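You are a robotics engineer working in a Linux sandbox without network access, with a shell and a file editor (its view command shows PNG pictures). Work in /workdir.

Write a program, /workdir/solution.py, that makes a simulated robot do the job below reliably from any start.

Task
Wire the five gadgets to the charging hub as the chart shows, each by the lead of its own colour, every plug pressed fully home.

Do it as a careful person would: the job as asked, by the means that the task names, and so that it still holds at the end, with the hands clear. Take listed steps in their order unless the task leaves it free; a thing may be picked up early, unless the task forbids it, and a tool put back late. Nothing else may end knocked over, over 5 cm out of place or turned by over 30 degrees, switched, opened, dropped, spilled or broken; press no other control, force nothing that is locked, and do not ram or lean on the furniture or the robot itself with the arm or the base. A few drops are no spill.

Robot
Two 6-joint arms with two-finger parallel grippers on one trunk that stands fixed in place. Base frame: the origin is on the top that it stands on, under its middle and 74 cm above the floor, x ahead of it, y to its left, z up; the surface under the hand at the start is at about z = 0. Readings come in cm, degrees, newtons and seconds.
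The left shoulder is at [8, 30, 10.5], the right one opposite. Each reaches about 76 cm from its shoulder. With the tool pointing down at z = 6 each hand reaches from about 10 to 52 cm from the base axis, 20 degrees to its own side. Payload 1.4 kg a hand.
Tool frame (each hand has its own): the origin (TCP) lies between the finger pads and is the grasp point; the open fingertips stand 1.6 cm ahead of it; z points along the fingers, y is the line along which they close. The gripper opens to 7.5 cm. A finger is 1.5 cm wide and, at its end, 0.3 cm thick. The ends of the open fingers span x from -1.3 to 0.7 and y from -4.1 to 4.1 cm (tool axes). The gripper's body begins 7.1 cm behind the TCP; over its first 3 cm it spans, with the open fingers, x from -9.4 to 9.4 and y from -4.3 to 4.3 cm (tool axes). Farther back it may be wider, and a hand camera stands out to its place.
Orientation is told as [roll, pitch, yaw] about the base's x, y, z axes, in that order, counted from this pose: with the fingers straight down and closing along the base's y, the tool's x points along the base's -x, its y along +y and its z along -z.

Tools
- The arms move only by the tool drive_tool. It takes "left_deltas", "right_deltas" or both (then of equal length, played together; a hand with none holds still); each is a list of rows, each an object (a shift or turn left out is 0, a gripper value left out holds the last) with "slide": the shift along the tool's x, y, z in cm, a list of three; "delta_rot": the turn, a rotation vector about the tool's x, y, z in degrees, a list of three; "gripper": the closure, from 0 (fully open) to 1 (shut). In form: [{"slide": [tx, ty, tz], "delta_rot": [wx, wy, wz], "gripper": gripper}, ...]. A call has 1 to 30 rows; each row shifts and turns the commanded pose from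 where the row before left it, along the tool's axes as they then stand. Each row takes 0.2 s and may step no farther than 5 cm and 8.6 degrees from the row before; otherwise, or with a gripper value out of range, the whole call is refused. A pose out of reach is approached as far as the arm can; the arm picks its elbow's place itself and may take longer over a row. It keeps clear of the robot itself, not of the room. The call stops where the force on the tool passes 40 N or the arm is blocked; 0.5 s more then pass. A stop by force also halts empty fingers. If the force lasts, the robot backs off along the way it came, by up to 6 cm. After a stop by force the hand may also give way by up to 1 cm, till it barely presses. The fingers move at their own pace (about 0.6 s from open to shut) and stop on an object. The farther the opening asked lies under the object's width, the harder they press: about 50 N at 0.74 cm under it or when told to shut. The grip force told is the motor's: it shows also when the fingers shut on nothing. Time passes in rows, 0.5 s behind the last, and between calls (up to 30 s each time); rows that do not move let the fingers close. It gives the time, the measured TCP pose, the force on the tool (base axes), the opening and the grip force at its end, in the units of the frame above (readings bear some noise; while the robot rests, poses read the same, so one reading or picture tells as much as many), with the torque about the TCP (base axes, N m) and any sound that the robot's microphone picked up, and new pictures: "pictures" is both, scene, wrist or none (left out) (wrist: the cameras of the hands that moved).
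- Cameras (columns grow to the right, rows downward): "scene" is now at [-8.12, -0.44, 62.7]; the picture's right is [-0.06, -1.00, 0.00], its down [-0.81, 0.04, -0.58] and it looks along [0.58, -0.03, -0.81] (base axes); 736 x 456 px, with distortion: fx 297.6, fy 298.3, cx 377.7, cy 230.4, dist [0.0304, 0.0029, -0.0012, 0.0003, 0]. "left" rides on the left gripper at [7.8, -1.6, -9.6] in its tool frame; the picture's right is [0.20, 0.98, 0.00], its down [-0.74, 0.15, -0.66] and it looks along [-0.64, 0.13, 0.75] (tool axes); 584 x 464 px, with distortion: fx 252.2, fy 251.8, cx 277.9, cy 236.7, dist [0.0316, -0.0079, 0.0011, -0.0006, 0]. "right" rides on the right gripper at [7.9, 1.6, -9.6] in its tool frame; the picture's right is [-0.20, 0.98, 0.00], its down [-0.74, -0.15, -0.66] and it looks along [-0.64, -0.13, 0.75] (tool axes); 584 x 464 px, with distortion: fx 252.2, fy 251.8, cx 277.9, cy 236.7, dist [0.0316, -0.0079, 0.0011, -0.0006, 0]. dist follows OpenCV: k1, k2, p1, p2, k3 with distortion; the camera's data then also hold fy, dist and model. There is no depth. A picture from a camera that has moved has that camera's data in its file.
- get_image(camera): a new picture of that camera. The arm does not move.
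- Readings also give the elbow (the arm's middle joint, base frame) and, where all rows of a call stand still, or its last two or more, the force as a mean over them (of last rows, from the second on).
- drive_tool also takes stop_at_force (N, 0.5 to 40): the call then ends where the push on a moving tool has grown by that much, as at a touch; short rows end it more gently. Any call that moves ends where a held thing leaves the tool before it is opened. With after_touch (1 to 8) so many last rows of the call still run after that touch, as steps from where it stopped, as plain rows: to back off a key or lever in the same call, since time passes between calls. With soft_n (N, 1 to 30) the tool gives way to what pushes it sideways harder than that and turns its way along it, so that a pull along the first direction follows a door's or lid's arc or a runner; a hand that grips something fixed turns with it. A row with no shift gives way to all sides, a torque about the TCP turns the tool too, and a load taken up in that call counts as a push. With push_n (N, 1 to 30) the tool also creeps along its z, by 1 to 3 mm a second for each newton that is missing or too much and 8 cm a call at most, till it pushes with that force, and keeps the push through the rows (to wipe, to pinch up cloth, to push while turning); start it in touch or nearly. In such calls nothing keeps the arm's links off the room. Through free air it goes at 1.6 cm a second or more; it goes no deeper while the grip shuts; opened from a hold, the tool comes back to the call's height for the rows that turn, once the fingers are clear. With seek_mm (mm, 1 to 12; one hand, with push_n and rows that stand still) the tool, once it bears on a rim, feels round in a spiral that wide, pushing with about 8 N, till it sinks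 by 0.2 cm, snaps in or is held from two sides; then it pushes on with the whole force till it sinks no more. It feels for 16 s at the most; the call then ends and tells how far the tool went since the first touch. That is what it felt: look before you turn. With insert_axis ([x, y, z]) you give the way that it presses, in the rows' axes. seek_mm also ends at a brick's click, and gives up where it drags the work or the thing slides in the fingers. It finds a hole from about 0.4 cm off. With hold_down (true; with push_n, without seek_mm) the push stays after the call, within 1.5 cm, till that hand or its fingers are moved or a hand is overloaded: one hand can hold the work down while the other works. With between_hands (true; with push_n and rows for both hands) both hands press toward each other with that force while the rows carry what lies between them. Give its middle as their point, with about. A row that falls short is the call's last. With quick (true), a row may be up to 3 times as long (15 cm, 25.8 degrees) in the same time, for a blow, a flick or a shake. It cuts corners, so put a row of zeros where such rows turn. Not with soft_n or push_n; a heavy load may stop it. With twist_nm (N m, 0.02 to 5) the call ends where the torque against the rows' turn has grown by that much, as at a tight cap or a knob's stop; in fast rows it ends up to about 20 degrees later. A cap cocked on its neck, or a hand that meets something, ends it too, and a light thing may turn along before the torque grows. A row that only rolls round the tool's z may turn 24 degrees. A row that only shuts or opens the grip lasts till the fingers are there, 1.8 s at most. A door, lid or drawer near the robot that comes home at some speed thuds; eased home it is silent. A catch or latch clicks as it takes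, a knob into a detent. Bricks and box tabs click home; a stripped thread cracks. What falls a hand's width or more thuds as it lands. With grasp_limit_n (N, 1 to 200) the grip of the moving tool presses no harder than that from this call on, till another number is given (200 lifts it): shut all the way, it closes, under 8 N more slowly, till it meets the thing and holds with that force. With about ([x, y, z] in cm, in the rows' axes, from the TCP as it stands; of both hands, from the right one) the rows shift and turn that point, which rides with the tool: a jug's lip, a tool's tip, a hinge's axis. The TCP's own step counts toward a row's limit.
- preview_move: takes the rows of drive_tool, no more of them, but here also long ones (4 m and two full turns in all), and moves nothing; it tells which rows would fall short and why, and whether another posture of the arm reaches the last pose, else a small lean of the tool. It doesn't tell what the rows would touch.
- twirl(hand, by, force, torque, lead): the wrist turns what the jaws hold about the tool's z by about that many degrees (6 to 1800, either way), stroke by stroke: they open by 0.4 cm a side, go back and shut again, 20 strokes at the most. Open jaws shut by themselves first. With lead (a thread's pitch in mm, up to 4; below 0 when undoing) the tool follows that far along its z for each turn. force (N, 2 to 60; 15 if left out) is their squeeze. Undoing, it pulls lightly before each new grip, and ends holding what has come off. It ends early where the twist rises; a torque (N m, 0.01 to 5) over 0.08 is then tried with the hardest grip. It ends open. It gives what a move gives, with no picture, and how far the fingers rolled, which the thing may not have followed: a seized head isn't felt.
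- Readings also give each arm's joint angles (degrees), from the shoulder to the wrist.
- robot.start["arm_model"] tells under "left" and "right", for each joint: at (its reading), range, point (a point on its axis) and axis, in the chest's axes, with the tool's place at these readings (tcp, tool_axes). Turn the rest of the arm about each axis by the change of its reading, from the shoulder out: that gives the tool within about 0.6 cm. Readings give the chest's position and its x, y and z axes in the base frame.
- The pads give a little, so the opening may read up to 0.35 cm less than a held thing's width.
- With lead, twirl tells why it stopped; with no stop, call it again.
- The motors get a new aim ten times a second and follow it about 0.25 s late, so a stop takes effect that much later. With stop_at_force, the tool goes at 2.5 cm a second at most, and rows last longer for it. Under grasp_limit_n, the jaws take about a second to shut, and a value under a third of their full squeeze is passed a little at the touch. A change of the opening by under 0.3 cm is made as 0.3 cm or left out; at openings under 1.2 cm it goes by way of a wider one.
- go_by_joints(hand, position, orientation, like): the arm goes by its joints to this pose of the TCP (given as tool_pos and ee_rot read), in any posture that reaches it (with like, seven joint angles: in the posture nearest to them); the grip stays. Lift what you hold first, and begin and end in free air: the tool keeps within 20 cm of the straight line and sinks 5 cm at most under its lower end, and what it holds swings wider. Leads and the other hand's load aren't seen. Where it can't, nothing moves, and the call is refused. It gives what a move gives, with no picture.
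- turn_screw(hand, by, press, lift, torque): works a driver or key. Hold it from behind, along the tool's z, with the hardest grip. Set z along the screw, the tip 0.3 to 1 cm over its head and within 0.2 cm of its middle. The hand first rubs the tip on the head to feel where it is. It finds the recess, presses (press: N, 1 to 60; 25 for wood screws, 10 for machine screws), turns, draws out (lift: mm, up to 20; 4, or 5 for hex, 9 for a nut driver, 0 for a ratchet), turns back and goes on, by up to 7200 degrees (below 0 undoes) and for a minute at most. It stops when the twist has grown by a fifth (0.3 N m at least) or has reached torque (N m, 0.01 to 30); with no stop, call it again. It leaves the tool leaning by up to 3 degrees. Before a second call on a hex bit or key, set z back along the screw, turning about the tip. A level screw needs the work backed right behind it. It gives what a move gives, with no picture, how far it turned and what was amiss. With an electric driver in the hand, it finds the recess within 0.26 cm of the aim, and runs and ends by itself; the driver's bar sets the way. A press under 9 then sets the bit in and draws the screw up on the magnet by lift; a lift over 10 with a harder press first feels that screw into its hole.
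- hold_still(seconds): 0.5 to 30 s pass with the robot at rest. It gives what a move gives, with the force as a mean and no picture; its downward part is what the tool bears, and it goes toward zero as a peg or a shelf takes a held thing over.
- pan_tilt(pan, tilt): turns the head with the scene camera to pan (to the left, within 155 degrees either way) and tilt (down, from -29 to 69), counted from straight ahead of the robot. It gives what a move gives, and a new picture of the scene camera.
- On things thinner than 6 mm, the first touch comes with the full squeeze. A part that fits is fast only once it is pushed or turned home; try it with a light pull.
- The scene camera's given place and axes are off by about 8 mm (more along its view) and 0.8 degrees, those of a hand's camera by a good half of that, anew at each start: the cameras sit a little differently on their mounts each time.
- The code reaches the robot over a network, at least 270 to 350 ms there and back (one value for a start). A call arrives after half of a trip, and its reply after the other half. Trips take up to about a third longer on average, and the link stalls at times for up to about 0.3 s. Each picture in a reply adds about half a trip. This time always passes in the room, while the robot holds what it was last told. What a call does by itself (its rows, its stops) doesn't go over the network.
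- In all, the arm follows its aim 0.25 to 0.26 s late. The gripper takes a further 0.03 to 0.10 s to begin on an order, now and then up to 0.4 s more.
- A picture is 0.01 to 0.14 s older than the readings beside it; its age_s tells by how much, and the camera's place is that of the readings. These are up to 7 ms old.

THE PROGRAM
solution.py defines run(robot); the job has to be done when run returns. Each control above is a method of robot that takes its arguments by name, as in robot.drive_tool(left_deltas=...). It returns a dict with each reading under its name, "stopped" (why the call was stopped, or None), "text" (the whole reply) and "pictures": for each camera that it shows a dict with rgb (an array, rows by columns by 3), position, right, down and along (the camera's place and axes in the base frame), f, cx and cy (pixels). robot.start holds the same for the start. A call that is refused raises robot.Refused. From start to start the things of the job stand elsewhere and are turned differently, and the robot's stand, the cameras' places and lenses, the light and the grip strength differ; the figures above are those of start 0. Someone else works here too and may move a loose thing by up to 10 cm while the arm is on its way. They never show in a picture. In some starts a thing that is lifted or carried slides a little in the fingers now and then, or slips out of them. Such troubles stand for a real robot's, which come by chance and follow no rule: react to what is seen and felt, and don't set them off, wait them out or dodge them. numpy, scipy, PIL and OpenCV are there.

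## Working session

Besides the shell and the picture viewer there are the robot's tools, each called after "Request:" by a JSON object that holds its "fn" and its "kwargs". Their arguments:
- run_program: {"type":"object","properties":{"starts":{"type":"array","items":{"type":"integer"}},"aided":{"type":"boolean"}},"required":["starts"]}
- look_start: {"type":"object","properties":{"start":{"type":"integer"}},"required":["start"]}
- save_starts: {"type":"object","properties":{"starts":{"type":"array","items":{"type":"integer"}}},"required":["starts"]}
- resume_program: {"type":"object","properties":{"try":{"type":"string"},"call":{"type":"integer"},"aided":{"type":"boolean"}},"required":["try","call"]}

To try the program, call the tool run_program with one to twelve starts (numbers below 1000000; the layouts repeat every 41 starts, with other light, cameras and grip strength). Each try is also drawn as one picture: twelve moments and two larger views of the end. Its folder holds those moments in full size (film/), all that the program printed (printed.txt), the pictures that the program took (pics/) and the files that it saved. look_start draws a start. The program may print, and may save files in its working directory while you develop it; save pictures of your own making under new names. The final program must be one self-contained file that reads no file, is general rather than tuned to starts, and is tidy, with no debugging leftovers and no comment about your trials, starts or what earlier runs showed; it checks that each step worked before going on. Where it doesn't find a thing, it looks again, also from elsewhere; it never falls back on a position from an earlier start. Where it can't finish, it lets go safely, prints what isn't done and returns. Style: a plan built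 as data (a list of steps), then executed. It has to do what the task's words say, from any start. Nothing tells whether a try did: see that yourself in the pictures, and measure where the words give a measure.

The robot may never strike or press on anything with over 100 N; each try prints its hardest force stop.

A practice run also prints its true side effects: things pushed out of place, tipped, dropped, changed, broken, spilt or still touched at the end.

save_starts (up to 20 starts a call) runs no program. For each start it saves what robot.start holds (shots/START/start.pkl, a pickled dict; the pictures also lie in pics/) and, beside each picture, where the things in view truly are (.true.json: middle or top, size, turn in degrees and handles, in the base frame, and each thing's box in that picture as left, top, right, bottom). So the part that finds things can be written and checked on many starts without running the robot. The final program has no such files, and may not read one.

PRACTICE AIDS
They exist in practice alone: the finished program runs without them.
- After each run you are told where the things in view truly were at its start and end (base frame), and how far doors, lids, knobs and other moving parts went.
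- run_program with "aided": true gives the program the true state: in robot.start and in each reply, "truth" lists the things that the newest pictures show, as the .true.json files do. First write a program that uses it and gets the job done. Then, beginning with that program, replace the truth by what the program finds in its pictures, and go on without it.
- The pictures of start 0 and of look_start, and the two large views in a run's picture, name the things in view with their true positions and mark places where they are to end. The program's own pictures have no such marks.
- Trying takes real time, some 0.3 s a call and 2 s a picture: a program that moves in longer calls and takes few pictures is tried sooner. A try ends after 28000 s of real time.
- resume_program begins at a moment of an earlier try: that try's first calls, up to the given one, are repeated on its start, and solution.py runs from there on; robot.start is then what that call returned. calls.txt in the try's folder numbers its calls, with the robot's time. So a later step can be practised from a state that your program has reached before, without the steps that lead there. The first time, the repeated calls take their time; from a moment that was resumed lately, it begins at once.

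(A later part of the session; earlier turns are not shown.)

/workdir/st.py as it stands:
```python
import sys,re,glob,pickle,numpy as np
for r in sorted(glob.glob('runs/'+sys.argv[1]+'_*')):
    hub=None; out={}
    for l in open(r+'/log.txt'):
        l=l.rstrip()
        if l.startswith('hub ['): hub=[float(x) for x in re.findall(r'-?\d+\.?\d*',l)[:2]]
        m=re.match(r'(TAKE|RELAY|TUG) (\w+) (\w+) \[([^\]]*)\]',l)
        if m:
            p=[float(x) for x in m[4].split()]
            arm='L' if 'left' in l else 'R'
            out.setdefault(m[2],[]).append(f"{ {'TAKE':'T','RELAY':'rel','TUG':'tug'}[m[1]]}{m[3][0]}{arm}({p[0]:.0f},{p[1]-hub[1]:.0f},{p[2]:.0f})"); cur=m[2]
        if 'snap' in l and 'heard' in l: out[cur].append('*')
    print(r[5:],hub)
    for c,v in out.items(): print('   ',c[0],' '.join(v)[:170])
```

Request:
{"fn": "run_program", "kwargs": {"starts": [187,196,170,166,164,167,172,174,179,180,181,182], "aided": true}}

```text
start 187: the program ran to its end; ended at 1569 s after 608 calls; force stops 0; side effects: none; picture: runs/028_start187/film.png
truly, at the start (base frame, cm): red lead middle [27.4, 30.6, 0.2]; blue lead middle [19.2, 20.0, 0.2]; blue wide plug middle [17.3, 30.0, 0.5], turned -2.0 degrees; blue small plug middle [21.7, 29.7, 0.5], turned -2.0 degrees; white lead middle [22.9, -11.7, 0.2]; white wide plug middle [18.8, -3.0, 0.5], turned 13.0 degrees; white small plug middle [23.2, -2.1, 0.5], turned 13.0 degrees; yellow lead middle [28.6, -32.5, 0.2]; yellow wide plug middle [20.8, -20.8, 0.5], turned 25.0 degrees; yellow small plug middle [24.8, -19.0, 0.6], turned 25.0 degrees; green lead middle [39.7, -11.0, 4.8]; green wide plug middle [32.8, -0.4, 0.5], turned 18.0 degrees; green small plug middle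 [37.0, 0.8, 0.5], turned 18.0 degrees; pocket radio middle [44.0, 32.0, 4.3], turned -79.0 degrees; mosquito trap middle [46.9, -34.2, 6.8], turned -88.0 degrees; emergency lantern middle [46.2, -22.1, 7.5], turned -87.0 degrees
truly, at the end (base frame, cm): red lead middle [38.0, 14.5, 1.3]; red wide plug middle [42.0, 4.5, 2.8], turned -91.0 degrees; red small plug middle [44.2, 32.1, 2.8], turned -89.0 degrees; blue lead middle [33.2, 15.8, 1.6]; blue wide plug middle [42.0, 11.7, 2.8], turned -90.0 degrees; blue small plug middle [41.5, 20.7, 2.8], turned -89.0 degrees; white lead middle [33.5, -8.1, 1.4]; white wide plug middle [42.0, -2.7, 2.8], turned -89.0 degrees; white small plug middle [43.5, -12.3, 2.8], turned -90.0 degrees; yellow lead middle [30.7, -9.8, 1.0]; yellow wide plug middle [42.0, 8.1, 2.8], turned -89.0 degrees; yellow small plug middle [39.8, -23.4, 2.8], turned -80.0 degrees; green lead middle [29.3, -19.0, 2.6]; green wide plug middle [42.0, 0.9, 2.9], turned 90.0 degrees; green small plug middle [36.0, -35.7, 2.8], turned -84.0 degrees
All five gadgets are wired to the hub.

start 196: the program ran to its end; ended at 1796 s after 658 calls; force stops 1, the hardest at 46 N; side effects: none; picture: runs/028_start196/film.png
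truly, at the start (base frame, cm): red lead middle [21.3, 26.1, 0.2]; blue lead middle [33.1, 26.2, 0.2]; blue wide plug middle [35.7, 36.0, 0.5], turned -27.0 degrees; blue small plug middle [39.5, 33.9, 0.5], turned -27.0 degrees; white lead middle [15.8, -0.6, 0.2]; white wide plug middle [19.1, 8.9, 0.5], turned -31.0 degrees; white small plug middle [22.8, 6.5, 0.5], turned -31.0 degrees; yellow lead middle [29.5, -19.4, 0.2]; yellow wide plug middle [32.6, -9.0, 0.5], turned 22.0 degrees; yellow small plug middle [36.7, -7.3, 0.6], turned 22.0 degrees; green lead middle [46.3, -25.4, 3.7]; green wide plug middle [35.4, -16.9, 0.5], turned 32.0 degrees; green small plug middle [39.1, -14.7, 0.5], turned 32.0 degrees; pocket radio middle [46.6, 33.2, 4.3], turned -94.0 degrees; battery pack middle [47.1, 21.4, 6.9], turned -91.0 degrees; emergency lantern middle [45.8, -24.7, 7.5], turned -97.0 degrees
truly, at the end (base frame, cm): red lead middle [34.2, 19.2, 2.3]; red wide plug middle [42.0, 4.5, 2.9], turned -90.0 degrees; red small plug middle [44.2, 33.1, 2.8], turned -90.0 degrees; blue lead middle [33.1, 16.3, 1.5]; blue wide plug middle [42.0, 11.8, 2.8], turned -92.0 degrees; blue small plug middle [41.5, 21.3, 2.8], turned -88.0 degrees; white lead middle [33.3, -8.4, 1.7]; white wide plug middle [42.0, -2.7, 2.8], turned -89.0 degrees; white small plug middle [43.5, -12.6, 2.8], turned -90.0 degrees; yellow lead middle [31.7, -6.2, 1.2]; yellow wide plug middle [42.0, 8.1, 2.8], turned -89.0 degrees; yellow small plug middle [40.6, -24.0, 2.8], turned -110.0 degrees; green lead middle [30.3, -17.2, 1.6]; green wide plug middle [42.0, 0.9, 2.9], turned -90.0 degrees; green small plug middle [41.2, -35.5, 2.8], turned -91.0 degrees
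All five gadgets are wired to the hub.

start 170: the program ran to its end; ended at 2280 s after 801 calls; force stops 0; side effects: none; picture: runs/028_start170/film.png
truly, at the start (base frame, cm): red lead middle [20.1, 18.8, 0.2]; red wide plug middle [14.4, 31.1, 0.5], turned 16.0 degrees; red small plug middle [18.6, 32.3, 0.6], turned 16.0 degrees; blue lead middle [31.6, 24.9, 0.2]; blue wide plug middle [27.6, 32.9, 0.5], turned 19.0 degrees; blue small plug middle [31.8, 34.2, 0.5], turned 19.0 degrees; white lead middle [27.3, 8.7, 0.2]; white wide plug middle [29.5, 18.5, 0.5], turned -25.0 degrees; white small plug middle [33.4, 16.6, 0.5], turned -25.0 degrees; yellow lead middle [26.0, -23.0, 0.3]; yellow wide plug middle [17.5, -11.8, 0.5], turned 26.0 degrees; yellow small plug middle [21.4, -9.8, 0.6], turned 30.0 degrees; green lead middle [25.5, -23.0, 0.3]; green wide plug middle [31.7, -9.3, 0.5], turned -33.0 degrees; green small plug middle [35.4, -11.8, 0.5], turned -30.0 degrees; battery pack middle [42.2, 23.8, 6.9], turned -95.0 degrees
truly, at the end (base frame, cm): red lead middle [33.7, 23.6, 2.2]; red wide plug middle [42.0, 9.5, 2.8], turned -90.0 degrees; red small plug middle [44.2, 36.7, 2.8], turned -89.0 degrees; blue lead middle [34.1, 21.9, 1.7]; blue wide plug middle [42.0, 16.7, 2.7], turned -91.0 degrees; blue small plug middle [41.5, 25.5, 2.8], turned -89.0 degrees; white lead middle [33.3, -3.2, 1.3]; white wide plug middle [42.0, 2.2, 2.8], turned -86.0 degrees; white small plug middle [43.5, -6.7, 2.8], turned -90.0 degrees; yellow lead middle [31.0, -2.7, 1.3]; yellow wide plug middle [42.0, 13.1, 2.8], turned -90.0 degrees; yellow small plug middle [42.0, -18.8, 2.8], turned -90.0 degrees; green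 lead middle [35.4, -16.8, 0.7]; green wide plug middle [26.8, -0.3, 0.6], turned 23.0 degrees; green small plug middle [42.5, -10.1, 0.5], turned -10.0 degrees; mosquito trap middle [59.9, -29.8, 6.8], turned -129.0 degrees
CRASH RuntimeError('call limit')

start 166: the program ran to its end; ended at 1189 s after 459 calls; force stops 0; side effects: none; picture: runs/028_start166/film.png
truly, at the start (base frame, cm): red lead middle [21.4, 30.1, 0.3]; blue lead middle [25.1, 25.9, 0.2]; blue wide plug middle [22.6, 35.7, 0.5], turned 1.0 degrees; blue small plug middle [27.1, 35.7, 0.5], turned 1.0 degrees; white lead middle [20.0, -10.4, 0.2]; white wide plug middle [17.7, -0.6, 0.5], turned 1.0 degrees; white small plug middle [22.1, -0.6, 0.5], turned 1.0 degrees; yellow lead middle [23.2, -27.4, 0.2]; yellow wide plug middle [19.6, -13.8, 0.5], turned 6.0 degrees; yellow small plug middle [24.0, -13.3, 0.6], turned 6.0 degrees; green lead middle [38.2, -27.9, 0.2]; green wide plug middle [32.1, -14.2, 0.5], turned 16.0 degrees; green small plug middle [36.4, -13.1, 0.5], turned 16.0 degrees; battery pack middle [47.1, 26.2, 6.9], turned -90.0 degrees; pocket radio middle [43.6, 37.6, 4.3], turned -102.0 degrees; emergency lantern middle [46.1, -18.7, 7.5], turned -94.0 degrees
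truly, at the end (base frame, cm): red lead middle [34.6, 23.8, 1.8]; red wide plug middle [42.0, 9.5, 2.8], turned -91.0 degrees; red small plug middle [44.2, 37.5, 2.8], turned -89.0 degrees; blue lead middle [33.2, 21.5, 1.5]; blue wide plug middle [42.0, 16.7, 2.8], turned -91.0 degrees; blue small plug middle [41.5, 26.2, 2.8], turned -89.0 degrees; white lead middle [33.2, -3.0, 1.7]; white wide plug middle [42.0, 2.3, 2.9], turned -90.0 degrees; white small plug middle [43.5, -6.9, 2.8], turned -90.0 degrees; yellow lead middle [31.1, -3.1, 1.3]; yellow wide plug middle [42.0, 13.1, 2.8], turned -90.0 degrees; yellow small plug middle [41.9, -18.6, 2.8], turned -91.0 degrees; green lead middle [29.9, -11.7, 1.7]; green wide plug middle [42.0, 5.9, 2.8], turned -89.0 degrees; green small plug middle [41.2, -27.6, 2.8], turned -91.0 degrees
All five gadgets are wired to the hub.

start 164: the program ran to its end; ended at 999 s after 381 calls; force stops 0; side effects: none; picture: runs/028_start164/film.png
truly, at the start (base frame, cm): red lead middle [21.7, 26.8, 0.2]; red small plug middle [23.9, 40.2, 0.6], turned 0.0 degrees; blue lead middle [30.1, 24.4, 0.2]; blue wide plug middle [29.6, 34.5, 0.5], turned -10.0 degrees; blue small plug middle [33.9, 33.6, 0.5], turned -10.0 degrees; white lead middle [24.0, -9.8, 0.2]; white wide plug middle [21.2, -0.1, 0.5], turned 4.0 degrees; white small plug middle [25.6, 0.0, 0.5], turned 4.0 degrees; yellow lead middle [15.7, -26.2, 0.2]; yellow wide plug middle [13.3, -12.3, 0.5], turned 1.0 degrees; yellow small plug middle [17.7, -12.2, 0.6], turned 1.0 degrees; green lead middle [35.9, -27.3, 0.2]; green wide plug middle [37.0, -13.8, 0.5], turned 12.0 degrees; green small plug middle [41.3, -13.0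, 0.5], turned 12.0 degrees; emergency lantern middle [45.6, -22.6, 7.5], turned -85.0 degrees; pocket radio middle [45.0, 32.5, 4.3], turned -94.0 degrees
truly, at the end (base frame, cm): red lead middle [34.3, 16.8, 2.2]; red wide plug middle [42.0, 4.5, 2.8], turned -91.0 degrees; red small plug middle [44.2, 32.4, 2.8], turned -90.0 degrees; blue lead middle [33.3, 15.2, 1.6]; blue wide plug middle [42.0, 11.7, 2.8], turned -91.0 degrees; blue small plug middle [41.5, 20.6, 2.8], turned -89.0 degrees; white lead middle [33.3, -8.4, 1.5]; white wide plug middle [42.0, -2.7, 2.9], turned -90.0 degrees; white small plug middle [43.5, -12.5, 2.8], turned -90.0 degrees; yellow lead middle [30.6, -6.6, 1.5]; yellow wide plug middle [42.0, 8.1, 2.8], turned -90.0 degrees; yellow small plug middle [42.0, -22.5, 2.8], turned -90.0 degrees; green lead middle [30.2, -15.8, 1.1]; green wide plug middle [42.0, 0.9, 2.8], turned -89.0 degrees; green small plug middle [40.8, -35.0, 2.8], turned -97.0 degrees
All five gadgets are wired to the hub.

start 167: the program ran to its end; ended at 1111 s after 402 calls; force stops 0; side effects: none; picture: runs/028_start167/film.png
truly, at the start (base frame, cm): red lead middle [26.6, 28.3, 0.2]; red wide plug middle [28.5, 41.7, 0.5], turned -17.0 degrees; red small plug middle [32.7, 40.5, 0.6], turned -17.0 degrees; blue lead middle [35.8, 15.1, 0.2]; blue wide plug middle [31.1, 24.1, 0.5], turned 15.0 degrees; blue small plug middle [35.4, 25.1, 0.5], turned 15.0 degrees; white lead middle [28.0, 1.1, 0.2]; white wide plug middle [28.2, 11.2, 0.5], turned -13.0 degrees; white small plug middle [32.4, 10.1, 0.5], turned -13.0 degrees; yellow lead middle [22.5, -30.9, 0.4]; yellow wide plug middle [18.2, -17.5, 0.5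], turned 11.0 degrees; yellow small plug middle [21.5, -17.0, 0.6], turned 9.0 degrees; green lead middle [26.2, -26.5, 0.3]; green wide plug middle [30.4, -12.2, 0.5], turned -21.0 degrees; green small plug middle [34.2, -13.9, 0.5], turned -30.0 degrees; emergency lantern middle [46.6, -23.3, 7.5], turned -88.0 degrees
truly, at the end (base frame, cm): red lead middle [33.6, 18.9, 2.2]; red wide plug middle [42.0, 4.5, 2.8], turned -92.0 degrees; red small plug middle [44.2, 34.6, 2.8], turned -90.0 degrees; blue lead middle [33.2, 16.0, 2.5]; blue wide plug middle [42.0, 11.8, 2.8], turned -92.0 degrees; blue small plug middle [41.5, 21.4, 2.8], turned -89.0 degrees; white lead middle [32.0, -3.7, 0.9]; white wide plug middle [42.0, -2.7, 2.8], turned -90.0 degrees; white small plug middle [32.0, 6.3, 0.5], turned 2.0 degrees; yellow lead middle [30.6, -7.4, 1.4]; yellow wide plug middle [42.0, 8.1, 2.8], turned -91.0 degrees; yellow small plug middle [41.8, -22.6, 2.8], turned -91.0 degrees; green lead middle [29.9, -16.5, 1.0]; green wide plug middle [42.0, 0.9, 2.8], turned -89.0 degrees; green small plug middle [41.2, -33.6, 2.8], turned -91.0 degrees
Not done: plug the white lead into the wifi router

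start 172: the program ran to its end; ended at 1948 s after 764 calls; force stops 0; side effects: none; picture: runs/028_start172/film.png
truly, at the start (base frame, cm): red lead middle [26.0, 13.5, 0.2]; red wide plug middle [21.4, 25.3, 0.5], turned 29.0 degrees; red small plug middle [25.2, 27.4, 0.6], turned 29.0 degrees; blue lead middle [36.2, 23.8, 0.2]; blue wide plug middle [31.6, 32.5, 0.5], turned 22.0 degrees; blue small plug middle [35.8, 34.0, 0.5], turned 22.0 degrees; white lead middle [32.5, 0.3, 0.4]; white wide plug middle [34.1, 4.7, 0.5], turned 27.0 degrees; white small plug middle [38.1, 6.5, 0.5], turned 27.0 degrees; yellow lead middle [20.8, -18.3, 0.2]; yellow wide plug middle [11.0, -8.2, 0.5], turned 35.0 degrees; yellow small plug middle [14.6, -5.6, 0.6], turned 35.0 degrees; green lead middle [34.2, -17.3, 0.2]; green wide plug middle [31.8, -3.2, 0.5], turned 15.0 degrees; green small plug middle [36.1, -2.2, 0.5], turned 15.0 degrees; pocket radio middle [46.1, 33.3, 4.3], turned -68.0 degrees
truly, at the end (base frame, cm): red lead middle [36.1, 6.8, 2.8]; red wide plug middle [42.0, 4.6, 2.7], turned -94.0 degrees; red small plug middle [37.6, 18.7, 2.8], turned 17.0 degrees; blue lead middle [38.5, 9.6, 2.5]; blue wide plug middle [41.9, 11.7, 2.8], turned -90.0 degrees; blue small plug middle [40.6, 17.2, 2.7], turned -66.0 degrees; white lead middle [37.3, -1.0, 1.8]; white wide plug middle [42.0, -2.6, 2.8], turned -92.0 degrees; white small plug middle [42.7, -9.4, 2.8], turned -106.0 degrees; yellow lead middle [33.0, -4.1, 1.4]; yellow wide plug middle [41.8, 7.9, 2.8], turned 95.0 degrees; yellow small plug middle [43.8, -15.9, 2.8], turned 27.0 degrees; green lead middle [34.0, -7.9, 0.8]; green wide plug middle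 [42.0, 1.0, 2.8], turned -92.0 degrees; green small plug middle [41.2, -28.5, 2.8], turned -135.0 degrees
All five gadgets are wired to the hub.

start 174: the program ran to its end; ended at 1126 s after 426 calls; force stops 0; side effects: none; picture: runs/028_start174/film.png
truly, at the start (base frame, cm): red lead middle [23.3, 24.7, 0.2]; red wide plug middle [27.6, 37.7, 0.5], turned -30.0 degrees; red small plug middle [31.4, 35.4, 0.6], turned -30.0 degrees; blue lead middle [33.7, 18.4, 0.2]; blue wide plug middle [28.2, 26.9, 0.5], turned 21.0 degrees; blue small plug middle [32.3, 28.3, 0.5], turned 21.0 degrees; white lead middle [22.3, -6.9, 0.2]; white wide plug middle [20.9, 3.2, 0.5], turned -5.0 degrees; white small plug middle [25.3, 2.7, 0.5], turned -5.0 degrees; yellow lead middle [18.7, -29.9, 0.2]; yellow wide plug middle [17.2, -15.9, 0.5], turned -3.0 degrees; yellow small plug middle [21.6, -16.1, 0.6], turned -3.0 degrees; green lead middle [30.2, -22.7, 0.2]; green wide plug middle [31.0, -7.7, 0.5], turned -12.0 degrees; green small plug middle [35.3, -8.7, 0.5], turned -12.0 degrees; pocket radio middle [41.4, 32.7, 4.3], turned -102.0 degrees
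truly, at the end (base frame, cm): red lead middle [36.5, 18.1, 2.1]; red wide plug middle [42.0, 4.5, 2.8], turned -90.0 degrees; red small plug middle [44.1, 32.5, 2.8], turned -90.0 degrees; blue lead middle [33.1, 15.8, 1.5]; blue wide plug middle [42.0, 11.7, 2.8], turned -90.0 degrees; blue small plug middle [41.5, 20.3, 2.8], turned -88.0 degrees; white lead middle [33.3, -8.0, 1.6]; white wide plug middle [42.0, -2.7, 2.9], turned -90.0 degrees; white small plug middle [43.5, -11.9, 2.8], turned -90.0 degrees; yellow lead middle [30.7, -7.4, 1.5]; yellow wide plug middle [42.0, 8.1, 2.9], turned -90.0 degrees; yellow small plug middle [41.9, -22.8, 2.8], turned -90.0 degrees; green lead middle [30.4, -17.3, 1.0]; green wide plug middle [42.0, 0.9, 2.8], turned -89.0 degrees; green small plug middle [41.2, -35.5, 2.8], turned -90.0 degrees
All five gadgets are wired to the hub.

start 179: the program ran to its end; ended at 1313 s after 504 calls; force stops 0; side effects: none; picture: runs/028_start179/film.png
truly, at the start (base frame, cm): red lead middle [25.1, 23.3, 0.2]; red wide plug middle [18.3, 35.1, 0.5], turned 21.0 degrees; red small plug middle [22.4, 36.7, 0.6], turned 21.0 degrees; blue lead middle [36.2, 29.9, 0.2]; blue wide plug middle [33.2, 37.5, 0.5], turned 38.0 degrees; blue small plug middle [36.7, 40.1, 0.5], turned 38.0 degrees; white lead middle [23.5, -11.8, 0.2]; white wide plug middle [17.9, -3.4, 0.5], turned 22.0 degrees; white small plug middle [22.1, -1.9, 0.5], turned 21.0 degrees; yellow lead middle [23.5, -27.1, 0.3]; yellow wide plug middle [20.1, -13.4, 0.5], turned 6.0 degrees; yellow small plug middle [24.5, -13.1, 0.6], turned 4.0 degrees; green lead middle [37.4, -12.3, 0.2]; green wide plug middle [32.1,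 0.5, 0.5], turned 33.0 degrees; green small plug middle [35.8, 2.9, 0.5], turned 33.0 degrees; pocket radio middle [40.6, 26.2, 4.3], turned -85.0 degrees
truly, at the end (base frame, cm): red lead middle [33.8, 17.9, 1.6]; red wide plug middle [42.0, 4.5, 2.8], turned -90.0 degrees; red small plug middle [44.2, 30.2, 2.8], turned -89.0 degrees; blue lead middle [34.2, 14.3, 1.5]; blue wide plug middle [42.0, 11.7, 2.9], turned -91.0 degrees; blue small plug middle [41.5, 20.6, 2.8], turned -88.0 degrees; white lead middle [33.3, -8.4, 1.5]; white wide plug middle [42.0, -2.7, 2.9], turned -90.0 degrees; white small plug middle [43.5, -13.5, 2.8], turned -91.0 degrees; yellow lead middle [31.0, -8.2, 1.1]; yellow wide plug middle [42.0, 8.1, 2.8], turned -89.0 degrees; yellow small plug middle [41.8, -24.2, 2.8], turned -90.0 degrees; green lead middle [31.1, -19.0, 1.0]; green wide plug middle [42.0, 0.8, 2.8], turned -88.0 degrees; green small plug middle [41.2, -35.9, 2.8], turned -91.0 degrees
All five gadgets are wired to the hub.

start 180: the program ran to its end; ended at 1857 s after 696 calls; force stops 0; side effects: hub lead red is still touched; picture: runs/028_start180/film.png
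truly, at the start (base frame, cm): red lead middle [13.1, 16.8, 0.2]; red wide plug middle [16.7, 29.9, 0.5], turned -24.0 degrees; red small plug middle [20.7, 28.1, 0.6], turned -24.0 degrees; blue lead middle [30.7, 6.5, 0.2]; blue wide plug middle [28.2, 16.3, 0.5], turned 2.0 degrees; blue small plug middle [32.6, 16.3, 0.5], turned 2.0 degrees; white lead middle [32.2, -19.4, 0.4]; white wide plug middle [32.8, -13.8, 0.5], turned 30.0 degrees; white small plug middle [36.7, -11.8, 0.5], turned 30.0 degrees; yellow lead middle [14.3, -29.6, 0.2]; yellow wide plug middle [12.1, -15.7, 0.5], turned 0.0 degrees; yellow small plug middle [16.5, -15.7, 0.6], turned 0.0 degrees; green lead middle [34.2, -39.3, 0.2]; green wide plug middle [30.6, -24.7, 0.5], turned 6.0 degrees; green small plug middle [34.9, -24.4, 0.5], turned 6.0 degrees; wifi router middle [45.6, -22.7, 7.3], turned -103.0 degrees
truly, at the end (base frame, cm): red lead middle [6.6, -7.3, 1.2]; red wide plug middle [17.0, -7.8, 0.9], turned 126.0 degrees; red small plug middle [16.3, -10.9, 0.6], turned -96.0 degrees; blue lead middle [33.2, 5.4, 1.4]; blue wide plug middle [42.0, 1.7, 2.7], turned -90.0 degrees; blue small plug middle [41.5, 10.4, 2.8], turned -89.0 degrees; white lead middle [35.8, -13.5, 2.0]; white wide plug middle [42.0, -12.7, 2.8], turned -90.0 degrees; white small plug middle [43.5, -22.6, 2.8], turned -91.0 degrees; yellow lead middle [31.1, -18.0, 1.1]; yellow wide plug middle [42.0, -1.9, 2.7], turned -89.0 degrees; yellow small plug middle [42.0, -34.3, 2.8], turned -90.0 degrees; green lead middle [30.9, -25.9, 0.9]; green wide plug middle [42.0, -9.2, 2.8], turned -88.0 degrees; green small plug middle [41.2, -45.3, 2.8], turned -92.0 degrees
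Not done: take the hands clear; plug the red lead into the pocket radio; plug the red lead into port 3

start 181: the program ran to its end; ended at 1980 s after 801 calls; force stops 0; side effects: none; picture: runs/028_start181/film.png
truly, at the start (base frame, cm): red lead middle [32.4, 20.4, 0.2]; red wide plug middle [29.7, 33.7, 0.5], turned 2.0 degrees; red small plug middle [34.1, 33.9, 0.6], turned 2.0 degrees; blue lead middle [29.8, 4.1, 0.3]; blue wide plug middle [27.1, 13.9, 0.5], turned 3.0 degrees; blue small plug middle [31.5, 13.9, 0.5], turned 2.0 degrees; white lead middle [23.1, -15.9, 0.2]; white wide plug middle [22.8, -5.8, 0.5], turned -11.0 degrees; white small plug middle [27.1, -6.7, 0.5], turned -11.0 degrees; yellow lead middle [17.6, -32.9, 0.2]; yellow wide plug middle [14.1, -19.2, 0.5], turned 5.0 degrees; yellow small plug middle [18.5, -18.8, 0.6], turned 5.0 degrees; green lead middle [36.7, -32.7, 0.2]; green wide plug middle [33.2, -19.2, 0.5], turned 25.0 degrees; green small plug middle [37.2, -17.4, 0.5], turned 25.0 degrees; pocket radio middle [44.2, 23.4, 4.3], turned -96.0 degrees
truly, at the end (base frame, cm): red lead middle [34.9, 9.3, 1.4]; red wide plug middle [42.0, -5.5, 2.8], turned -91.0 degrees; red small plug middle [44.2, 23.1, 2.8], turned -89.0 degrees; blue lead middle [33.2, 5.3, 1.6]; blue wide plug middle [42.0, 1.7, 2.8], turned -90.0 degrees; blue small plug middle [41.5, 10.3, 2.8], turned -89.0 degrees; white lead middle [33.3, -18.3, 1.4]; white wide plug middle [42.0, -12.7, 2.8], turned -89.0 degrees; white small plug middle [43.5, -22.2, 2.7], turned -90.0 degrees; yellow lead middle [30.7, -17.3, 1.1]; yellow wide plug middle [42.0, -1.9, 2.8], turned -89.0 degrees; yellow small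 plug middle [42.0, -32.5, 2.8], turned -91.0 degrees; green lead middle [32.8, -51.2, 1.0]; green wide plug middle [32.5, -45.0, 1.5], turned -165.0 degrees; green small plug middle [41.2, -43.4, 2.8], turned 89.0 degrees; mosquito trap middle [47.1, -43.4, 6.8], turned -90.0 degrees
CRASH RuntimeError('call limit')

start 182: the program ran to its end; ended at 1268 s after 470 calls; force stops 0; side effects: none; picture: runs/028_start182/film.png
truly, at the start (base frame, cm): red lead middle [24.3, 20.4, 0.2]; red wide plug middle [23.9, 33.9, 0.5], turned -8.0 degrees; red small plug middle [28.3, 33.4, 0.6], turned -8.0 degrees; blue lead middle [37.9, 10.2, 0.2]; blue wide plug middle [32.5, 18.7, 0.5], turned 20.0 degrees; blue small plug middle [36.7, 20.1, 0.5], turned 20.0 degrees; white lead middle [21.1, -19.0, 0.2]; white wide plug middle [21.5, -8.9, 0.5], turned -15.0 degrees; white small plug middle [25.7, -10.2, 0.5], turned -15.0 degrees; yellow lead middle [27.4, -27.4, 0.3]; yellow wide plug middle [30.2, -14.3, 0.5], turned -10.0 degrees; yellow small plug middle [34.6, -15.0, 0.6], turned -10.0 degrees; green lead middle [32.0, -36.4, 0.2]; green wide plug middle [29.3, -21.8, 0.5], turned 7.0 degrees; green small plug middle [33.7, -21.4, 0.5], turned 7.0 degrees; pocket radio middle [44.7, 29.7, 4.3], turned -82.0 degrees
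truly, at the end (base frame, cm): red lead middle [34.5, 12.4, 2.9]; red wide plug middle [42.0, -0.5, 2.9], turned -90.0 degrees; red small plug middle [44.1, 29.6, 2.8], turned -89.0 degrees; blue lead middle [33.3, 11.4, 1.2]; blue wide plug middle [42.0, 6.7, 2.8], turned -90.0 degrees; blue small plug middle [41.5, 16.4, 2.8], turned -89.0 degrees; white lead middle [33.3, -14.1, 1.8]; white wide plug middle [42.0, -7.7, 2.8], turned -90.0 degrees; white small plug middle [43.5, -18.0, 2.8], turned -91.0 degrees; yellow lead middle [30.9, -11.0, 1.2]; yellow wide plug middle [42.0, 3.1, 2.8], turned -89.0 degrees; yellow small plug middle [42.0, -27.3, 2.8], turned -91.0 degrees; green lead middle [30.3, -22.6, 1.5]; green wide plug middle [42.0, -4.2, 2.8], turned -88.0 degrees; green small plug middle [41.2, -40.5, 2.8], turned -90.0 degrees
All five gadgets are wired to the hub.
```

```bash
cd /workdir && ls && wc -l parts/*.py && ls runs | tail -30 && python3 st.py 028
```

```text
F0.pkl
V0.pkl
__pycache__
build.py
cal0.pkl
cal0.py
dbg.py
devhead.py
devlib.py
ds.py
e1.py
e2.py
e3.py
e4.py
e5.py
e6.py
e7.py
ed.py
ev.py
exp1.py
faces.py
fake.py
final.py
fiterr.py
gauge2.py
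geo.py
hubs.pkl
hv.py
kin.py
last.py
lay.py
lay2.py
lg.py
log.txt
mont.py
parts
parts_022
parts_025
parts_026
pics
prog.py
res.sh
runs
sfm.py
shots
show.sh
solution.py
st.py
start0
t.py
t1.py
t2.py
t_after.py
t_cal.py
t_cal2.py
t_cal3.py
t_chart.py
t_chart2.py
t_chk.py
t_close.py
t_d2.py
t_d3.py
t_d4.py
t_d5.py
t_d6.py
t_dr.py
t_face.py
t_g.py
t_held.py
t_hub.py
t_lay.py
t_len.py
t_pinch.py
t_plan.py
t_reach.py
t_res.py
t_sur.py
t_tab.py
t_tip.py
t_tr2.py
t_trace.py
t_tug.py
t_val.py
t_why.py
tips.py
tr.py
v
x.py
    23 parts/p0_head.py
   177 parts/p1_kin.py
   185 parts/p2_view.py
   361 parts/p3_things.py
   122 parts/p4_faces.py
   272 parts/p5_motion.py
   159 parts/p6_station.py
   249 parts/p7_gadgets.py
   625 parts/p8a_leads.py
   258 parts/p8b_plugs.py
    76 parts/p9_run.py
  2507 total
025_start157
025_start158
025_start161
025_start162
025_start163
026_start155
026_start165
026_start166
026_start168
026_start169
026_start170
026_start171
026_start173
026_start175
026_start176
026_start177
026_start178
027_start146
028_start164
028_start166
028_start167
028_start170
028_start172
028_start174
028_start179
028_start180
028_start181
028_start182
028_start187
028_start196
028_start164 [47.17, 4.56]
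    g TgR(35,-37,67) * ThR(33,-34,55) *
    b TgL(34,30,79) * ThL(30,29,64) *
    w TgR(38,-20,46) * ThR(42,-12,6) *
    r TgL(24,37,81) * ThL(20,37,83) *
    y TgR(18,-16,90) * relhL(13,-16,90) relhL(20,-9,70) ThR(23,-8,60) *
028_start166 [47.35, 9.66]
    g tughR(42,-42,653) TgR(37,-14,66) * ThR(32,-19,78) *
    b TgL(39,16,37) * ThL(39,23,17) *
    r TgL(25,34,62) * relhL(21,36,66) ThL(30,32,22) *
    y TgR(30,-20,65) TgR(33,-24,54) * ThR(33,-15,62) *
    w TgR(38,-19,50) * ThL(39,-9,23) *
028_start167 [47.37, 4.53]
    g tuggR(35,-17,60) TgR(33,-31,80) * ThR(31,-18,69) *
    b TgL(36,27,0) * ThL(37,31,36) *
    r TgL(33,37,68) * ThL(29,39,68) *
    w TgR(29,8,76) ThR(29,8,84) *
    y TgR(36,-24,-10) * ThL(38,-21,-13) *
028_start170 [47.29, 9.58]
    g ThR(32,-18,58) *
    w TgR(34,8,64) * ThR(30,10,61) *
    b TgL(38,29,28) * ThL(34,33,61) *
    y TgR(35,-6,-17) TgR(34,-3,-11) * ThL(37,0,38) *
    r TgL(37,25,50) * ThL(33,32,32) *
028_start172 [46.76, 4.65]
    w TgR(32,-0,68) * relhR(31,6,148) relhR(24,-6,-157) ThL(21,-9,-132) *
    g TgR(35,-35,63) * ThR(30,-32,70) *
    b TgL(36,10,58) * ThL(40,15,-18) *
    r TgL(37,24,58) * ThL(38,30,14) *
    y TgR(37,-29,69) * tughR(40,-26,65) ThR(36,-25,15) tughR(42,4,25) tughR(32,-3,-72) tughR(32,-3,-69) tughR(32,-3,-75) tughL(32,-2,-74) ThL(33,6,-4) ThL(35,7,27) *
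028_start174 [47.32, 4.51]
    g TgR(36,-38,51) * ThR(32,-33,46) *
    r TgL(32,32,59) * ThL(28,34,52) *
    b TgL(38,24,3) * ThL(32,36,63) *
    w TgR(25,-1,83) * ThR(21,0,106) *
    y TgR(37,-27,55) * ThR(34,-23,31) *
028_start179 [47.31, 4.58]
    b relgL(36,37,121) TgL(37,17,16) * relhL(32,25,85) ThL(37,13,2) *
    g TgR(35,0,123) * ThR(32,-11,103) *
    y TgR(32,-3,53) * ThL(30,-1,19) *
    w TgL(25,-2,-29) * ThR(29,1,75) *
    r TgL(22,33,92) * relhL(18,32,107) ThL(33,27,29) *
028_start180 [47.25, -5.36]
    g tuggR(-7,-52,586) tuggR(31,-30,804) tuggR(14,-75,624) tuggR(41,-66,681) TgR(35,-31,19) * tughR(15,-49,650) tughR(60,-15,380) tughR(24,-45,771) tughR(23,-40,774) ThR(30,-3
    w TgR(30,-5,24) * ThR(30,-1,122) *
    b TgL(38,27,28) * ThL(35,33,47) *
    y relgR(16,-9,89) TgR(32,-20,19) TgR(36,-27,12) * relhL(12,-9,87) ThR(23,-3,71) *
    r ThL(31,-11,-90) ThR(31,-11,-15)
028_start181 [47.34, -5.46]
    g relgR(33,-22,146) relgL(35,-8,114) TgR(36,-1,62) relhL(28,-3,178) tughR(28,-3,177) relhL(31,-4,172) ThR(35,-1,79) relhR(35,10,120) ThR(36,-10,18) ThR(30,-1,109) tughR(35,
    r relgL(29,26,17) TgL(37,24,54) * ThL(33,34,32) *
    b TgR(31,21,95) * ThR(29,27,67) *
    w TgR(27,0,75) * ThR(23,1,103) *
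    y TgR(18,-12,94) * relhL(14,-13,92) ThR(27,-6,53) *
028_start182 [47.45, -0.42]
    y tughR(34,-18,598) TgR(32,-19,81) * ThR(36,-21,42) *
    g tuggR(34,-20,99) TgR(36,-33,64) * ThR(34,-30,51) *
    b TgL(37,29,19) * ThL(35,34,49) *
    r TgL(29,35,78) * ThL(24,36,77) *
    w TgR(32,-28,86) * ThR(27,-17,94) *
028_start187 [47.16, 4.63]
    g relgL(37,-2,107) TgR(32,4,91) * tughR(34,-12,464) tughR(29,-4,461) tughR(28,-5,451) tughL(25,-21,604) tughL(22,-12,541) tughR(30,-11,496) tughR(27,-22,532) tughR(30,-31,8
    r TgL(27,41,98) * ThL(22,39,95) *
    y TgR(34,-9,63) * ThR(30,-6,64) *
    w TgR(39,-11,57) * ThR(33,-7,55) *
    b TgL(34,14,54) * ThL(35,26,40) *
028_start196 [47.41, 4.63]
    b TgL(40,31,62) * ThL(34,28,46) *
    y relgL(26,-22,136) TgR(28,-24,-41) tuggR(28,-24,-39) TgR(34,-6,19) * ThR(33,2,99) *
    g TgR(30,-9,101) tuggR(65,-42,705) TgR(34,-32,-12) * ThR(38,-31,-30) ThR(39,-4,54) tughL(45,-4,3) tughL(45,-4,3) tughL(45,-4,15) ThR(33,-1,59) *
    w TgR(24,3,59) * ThR(22,2,113) *
    r TgL(37,26,54) * ThL(31,33,38) *
```

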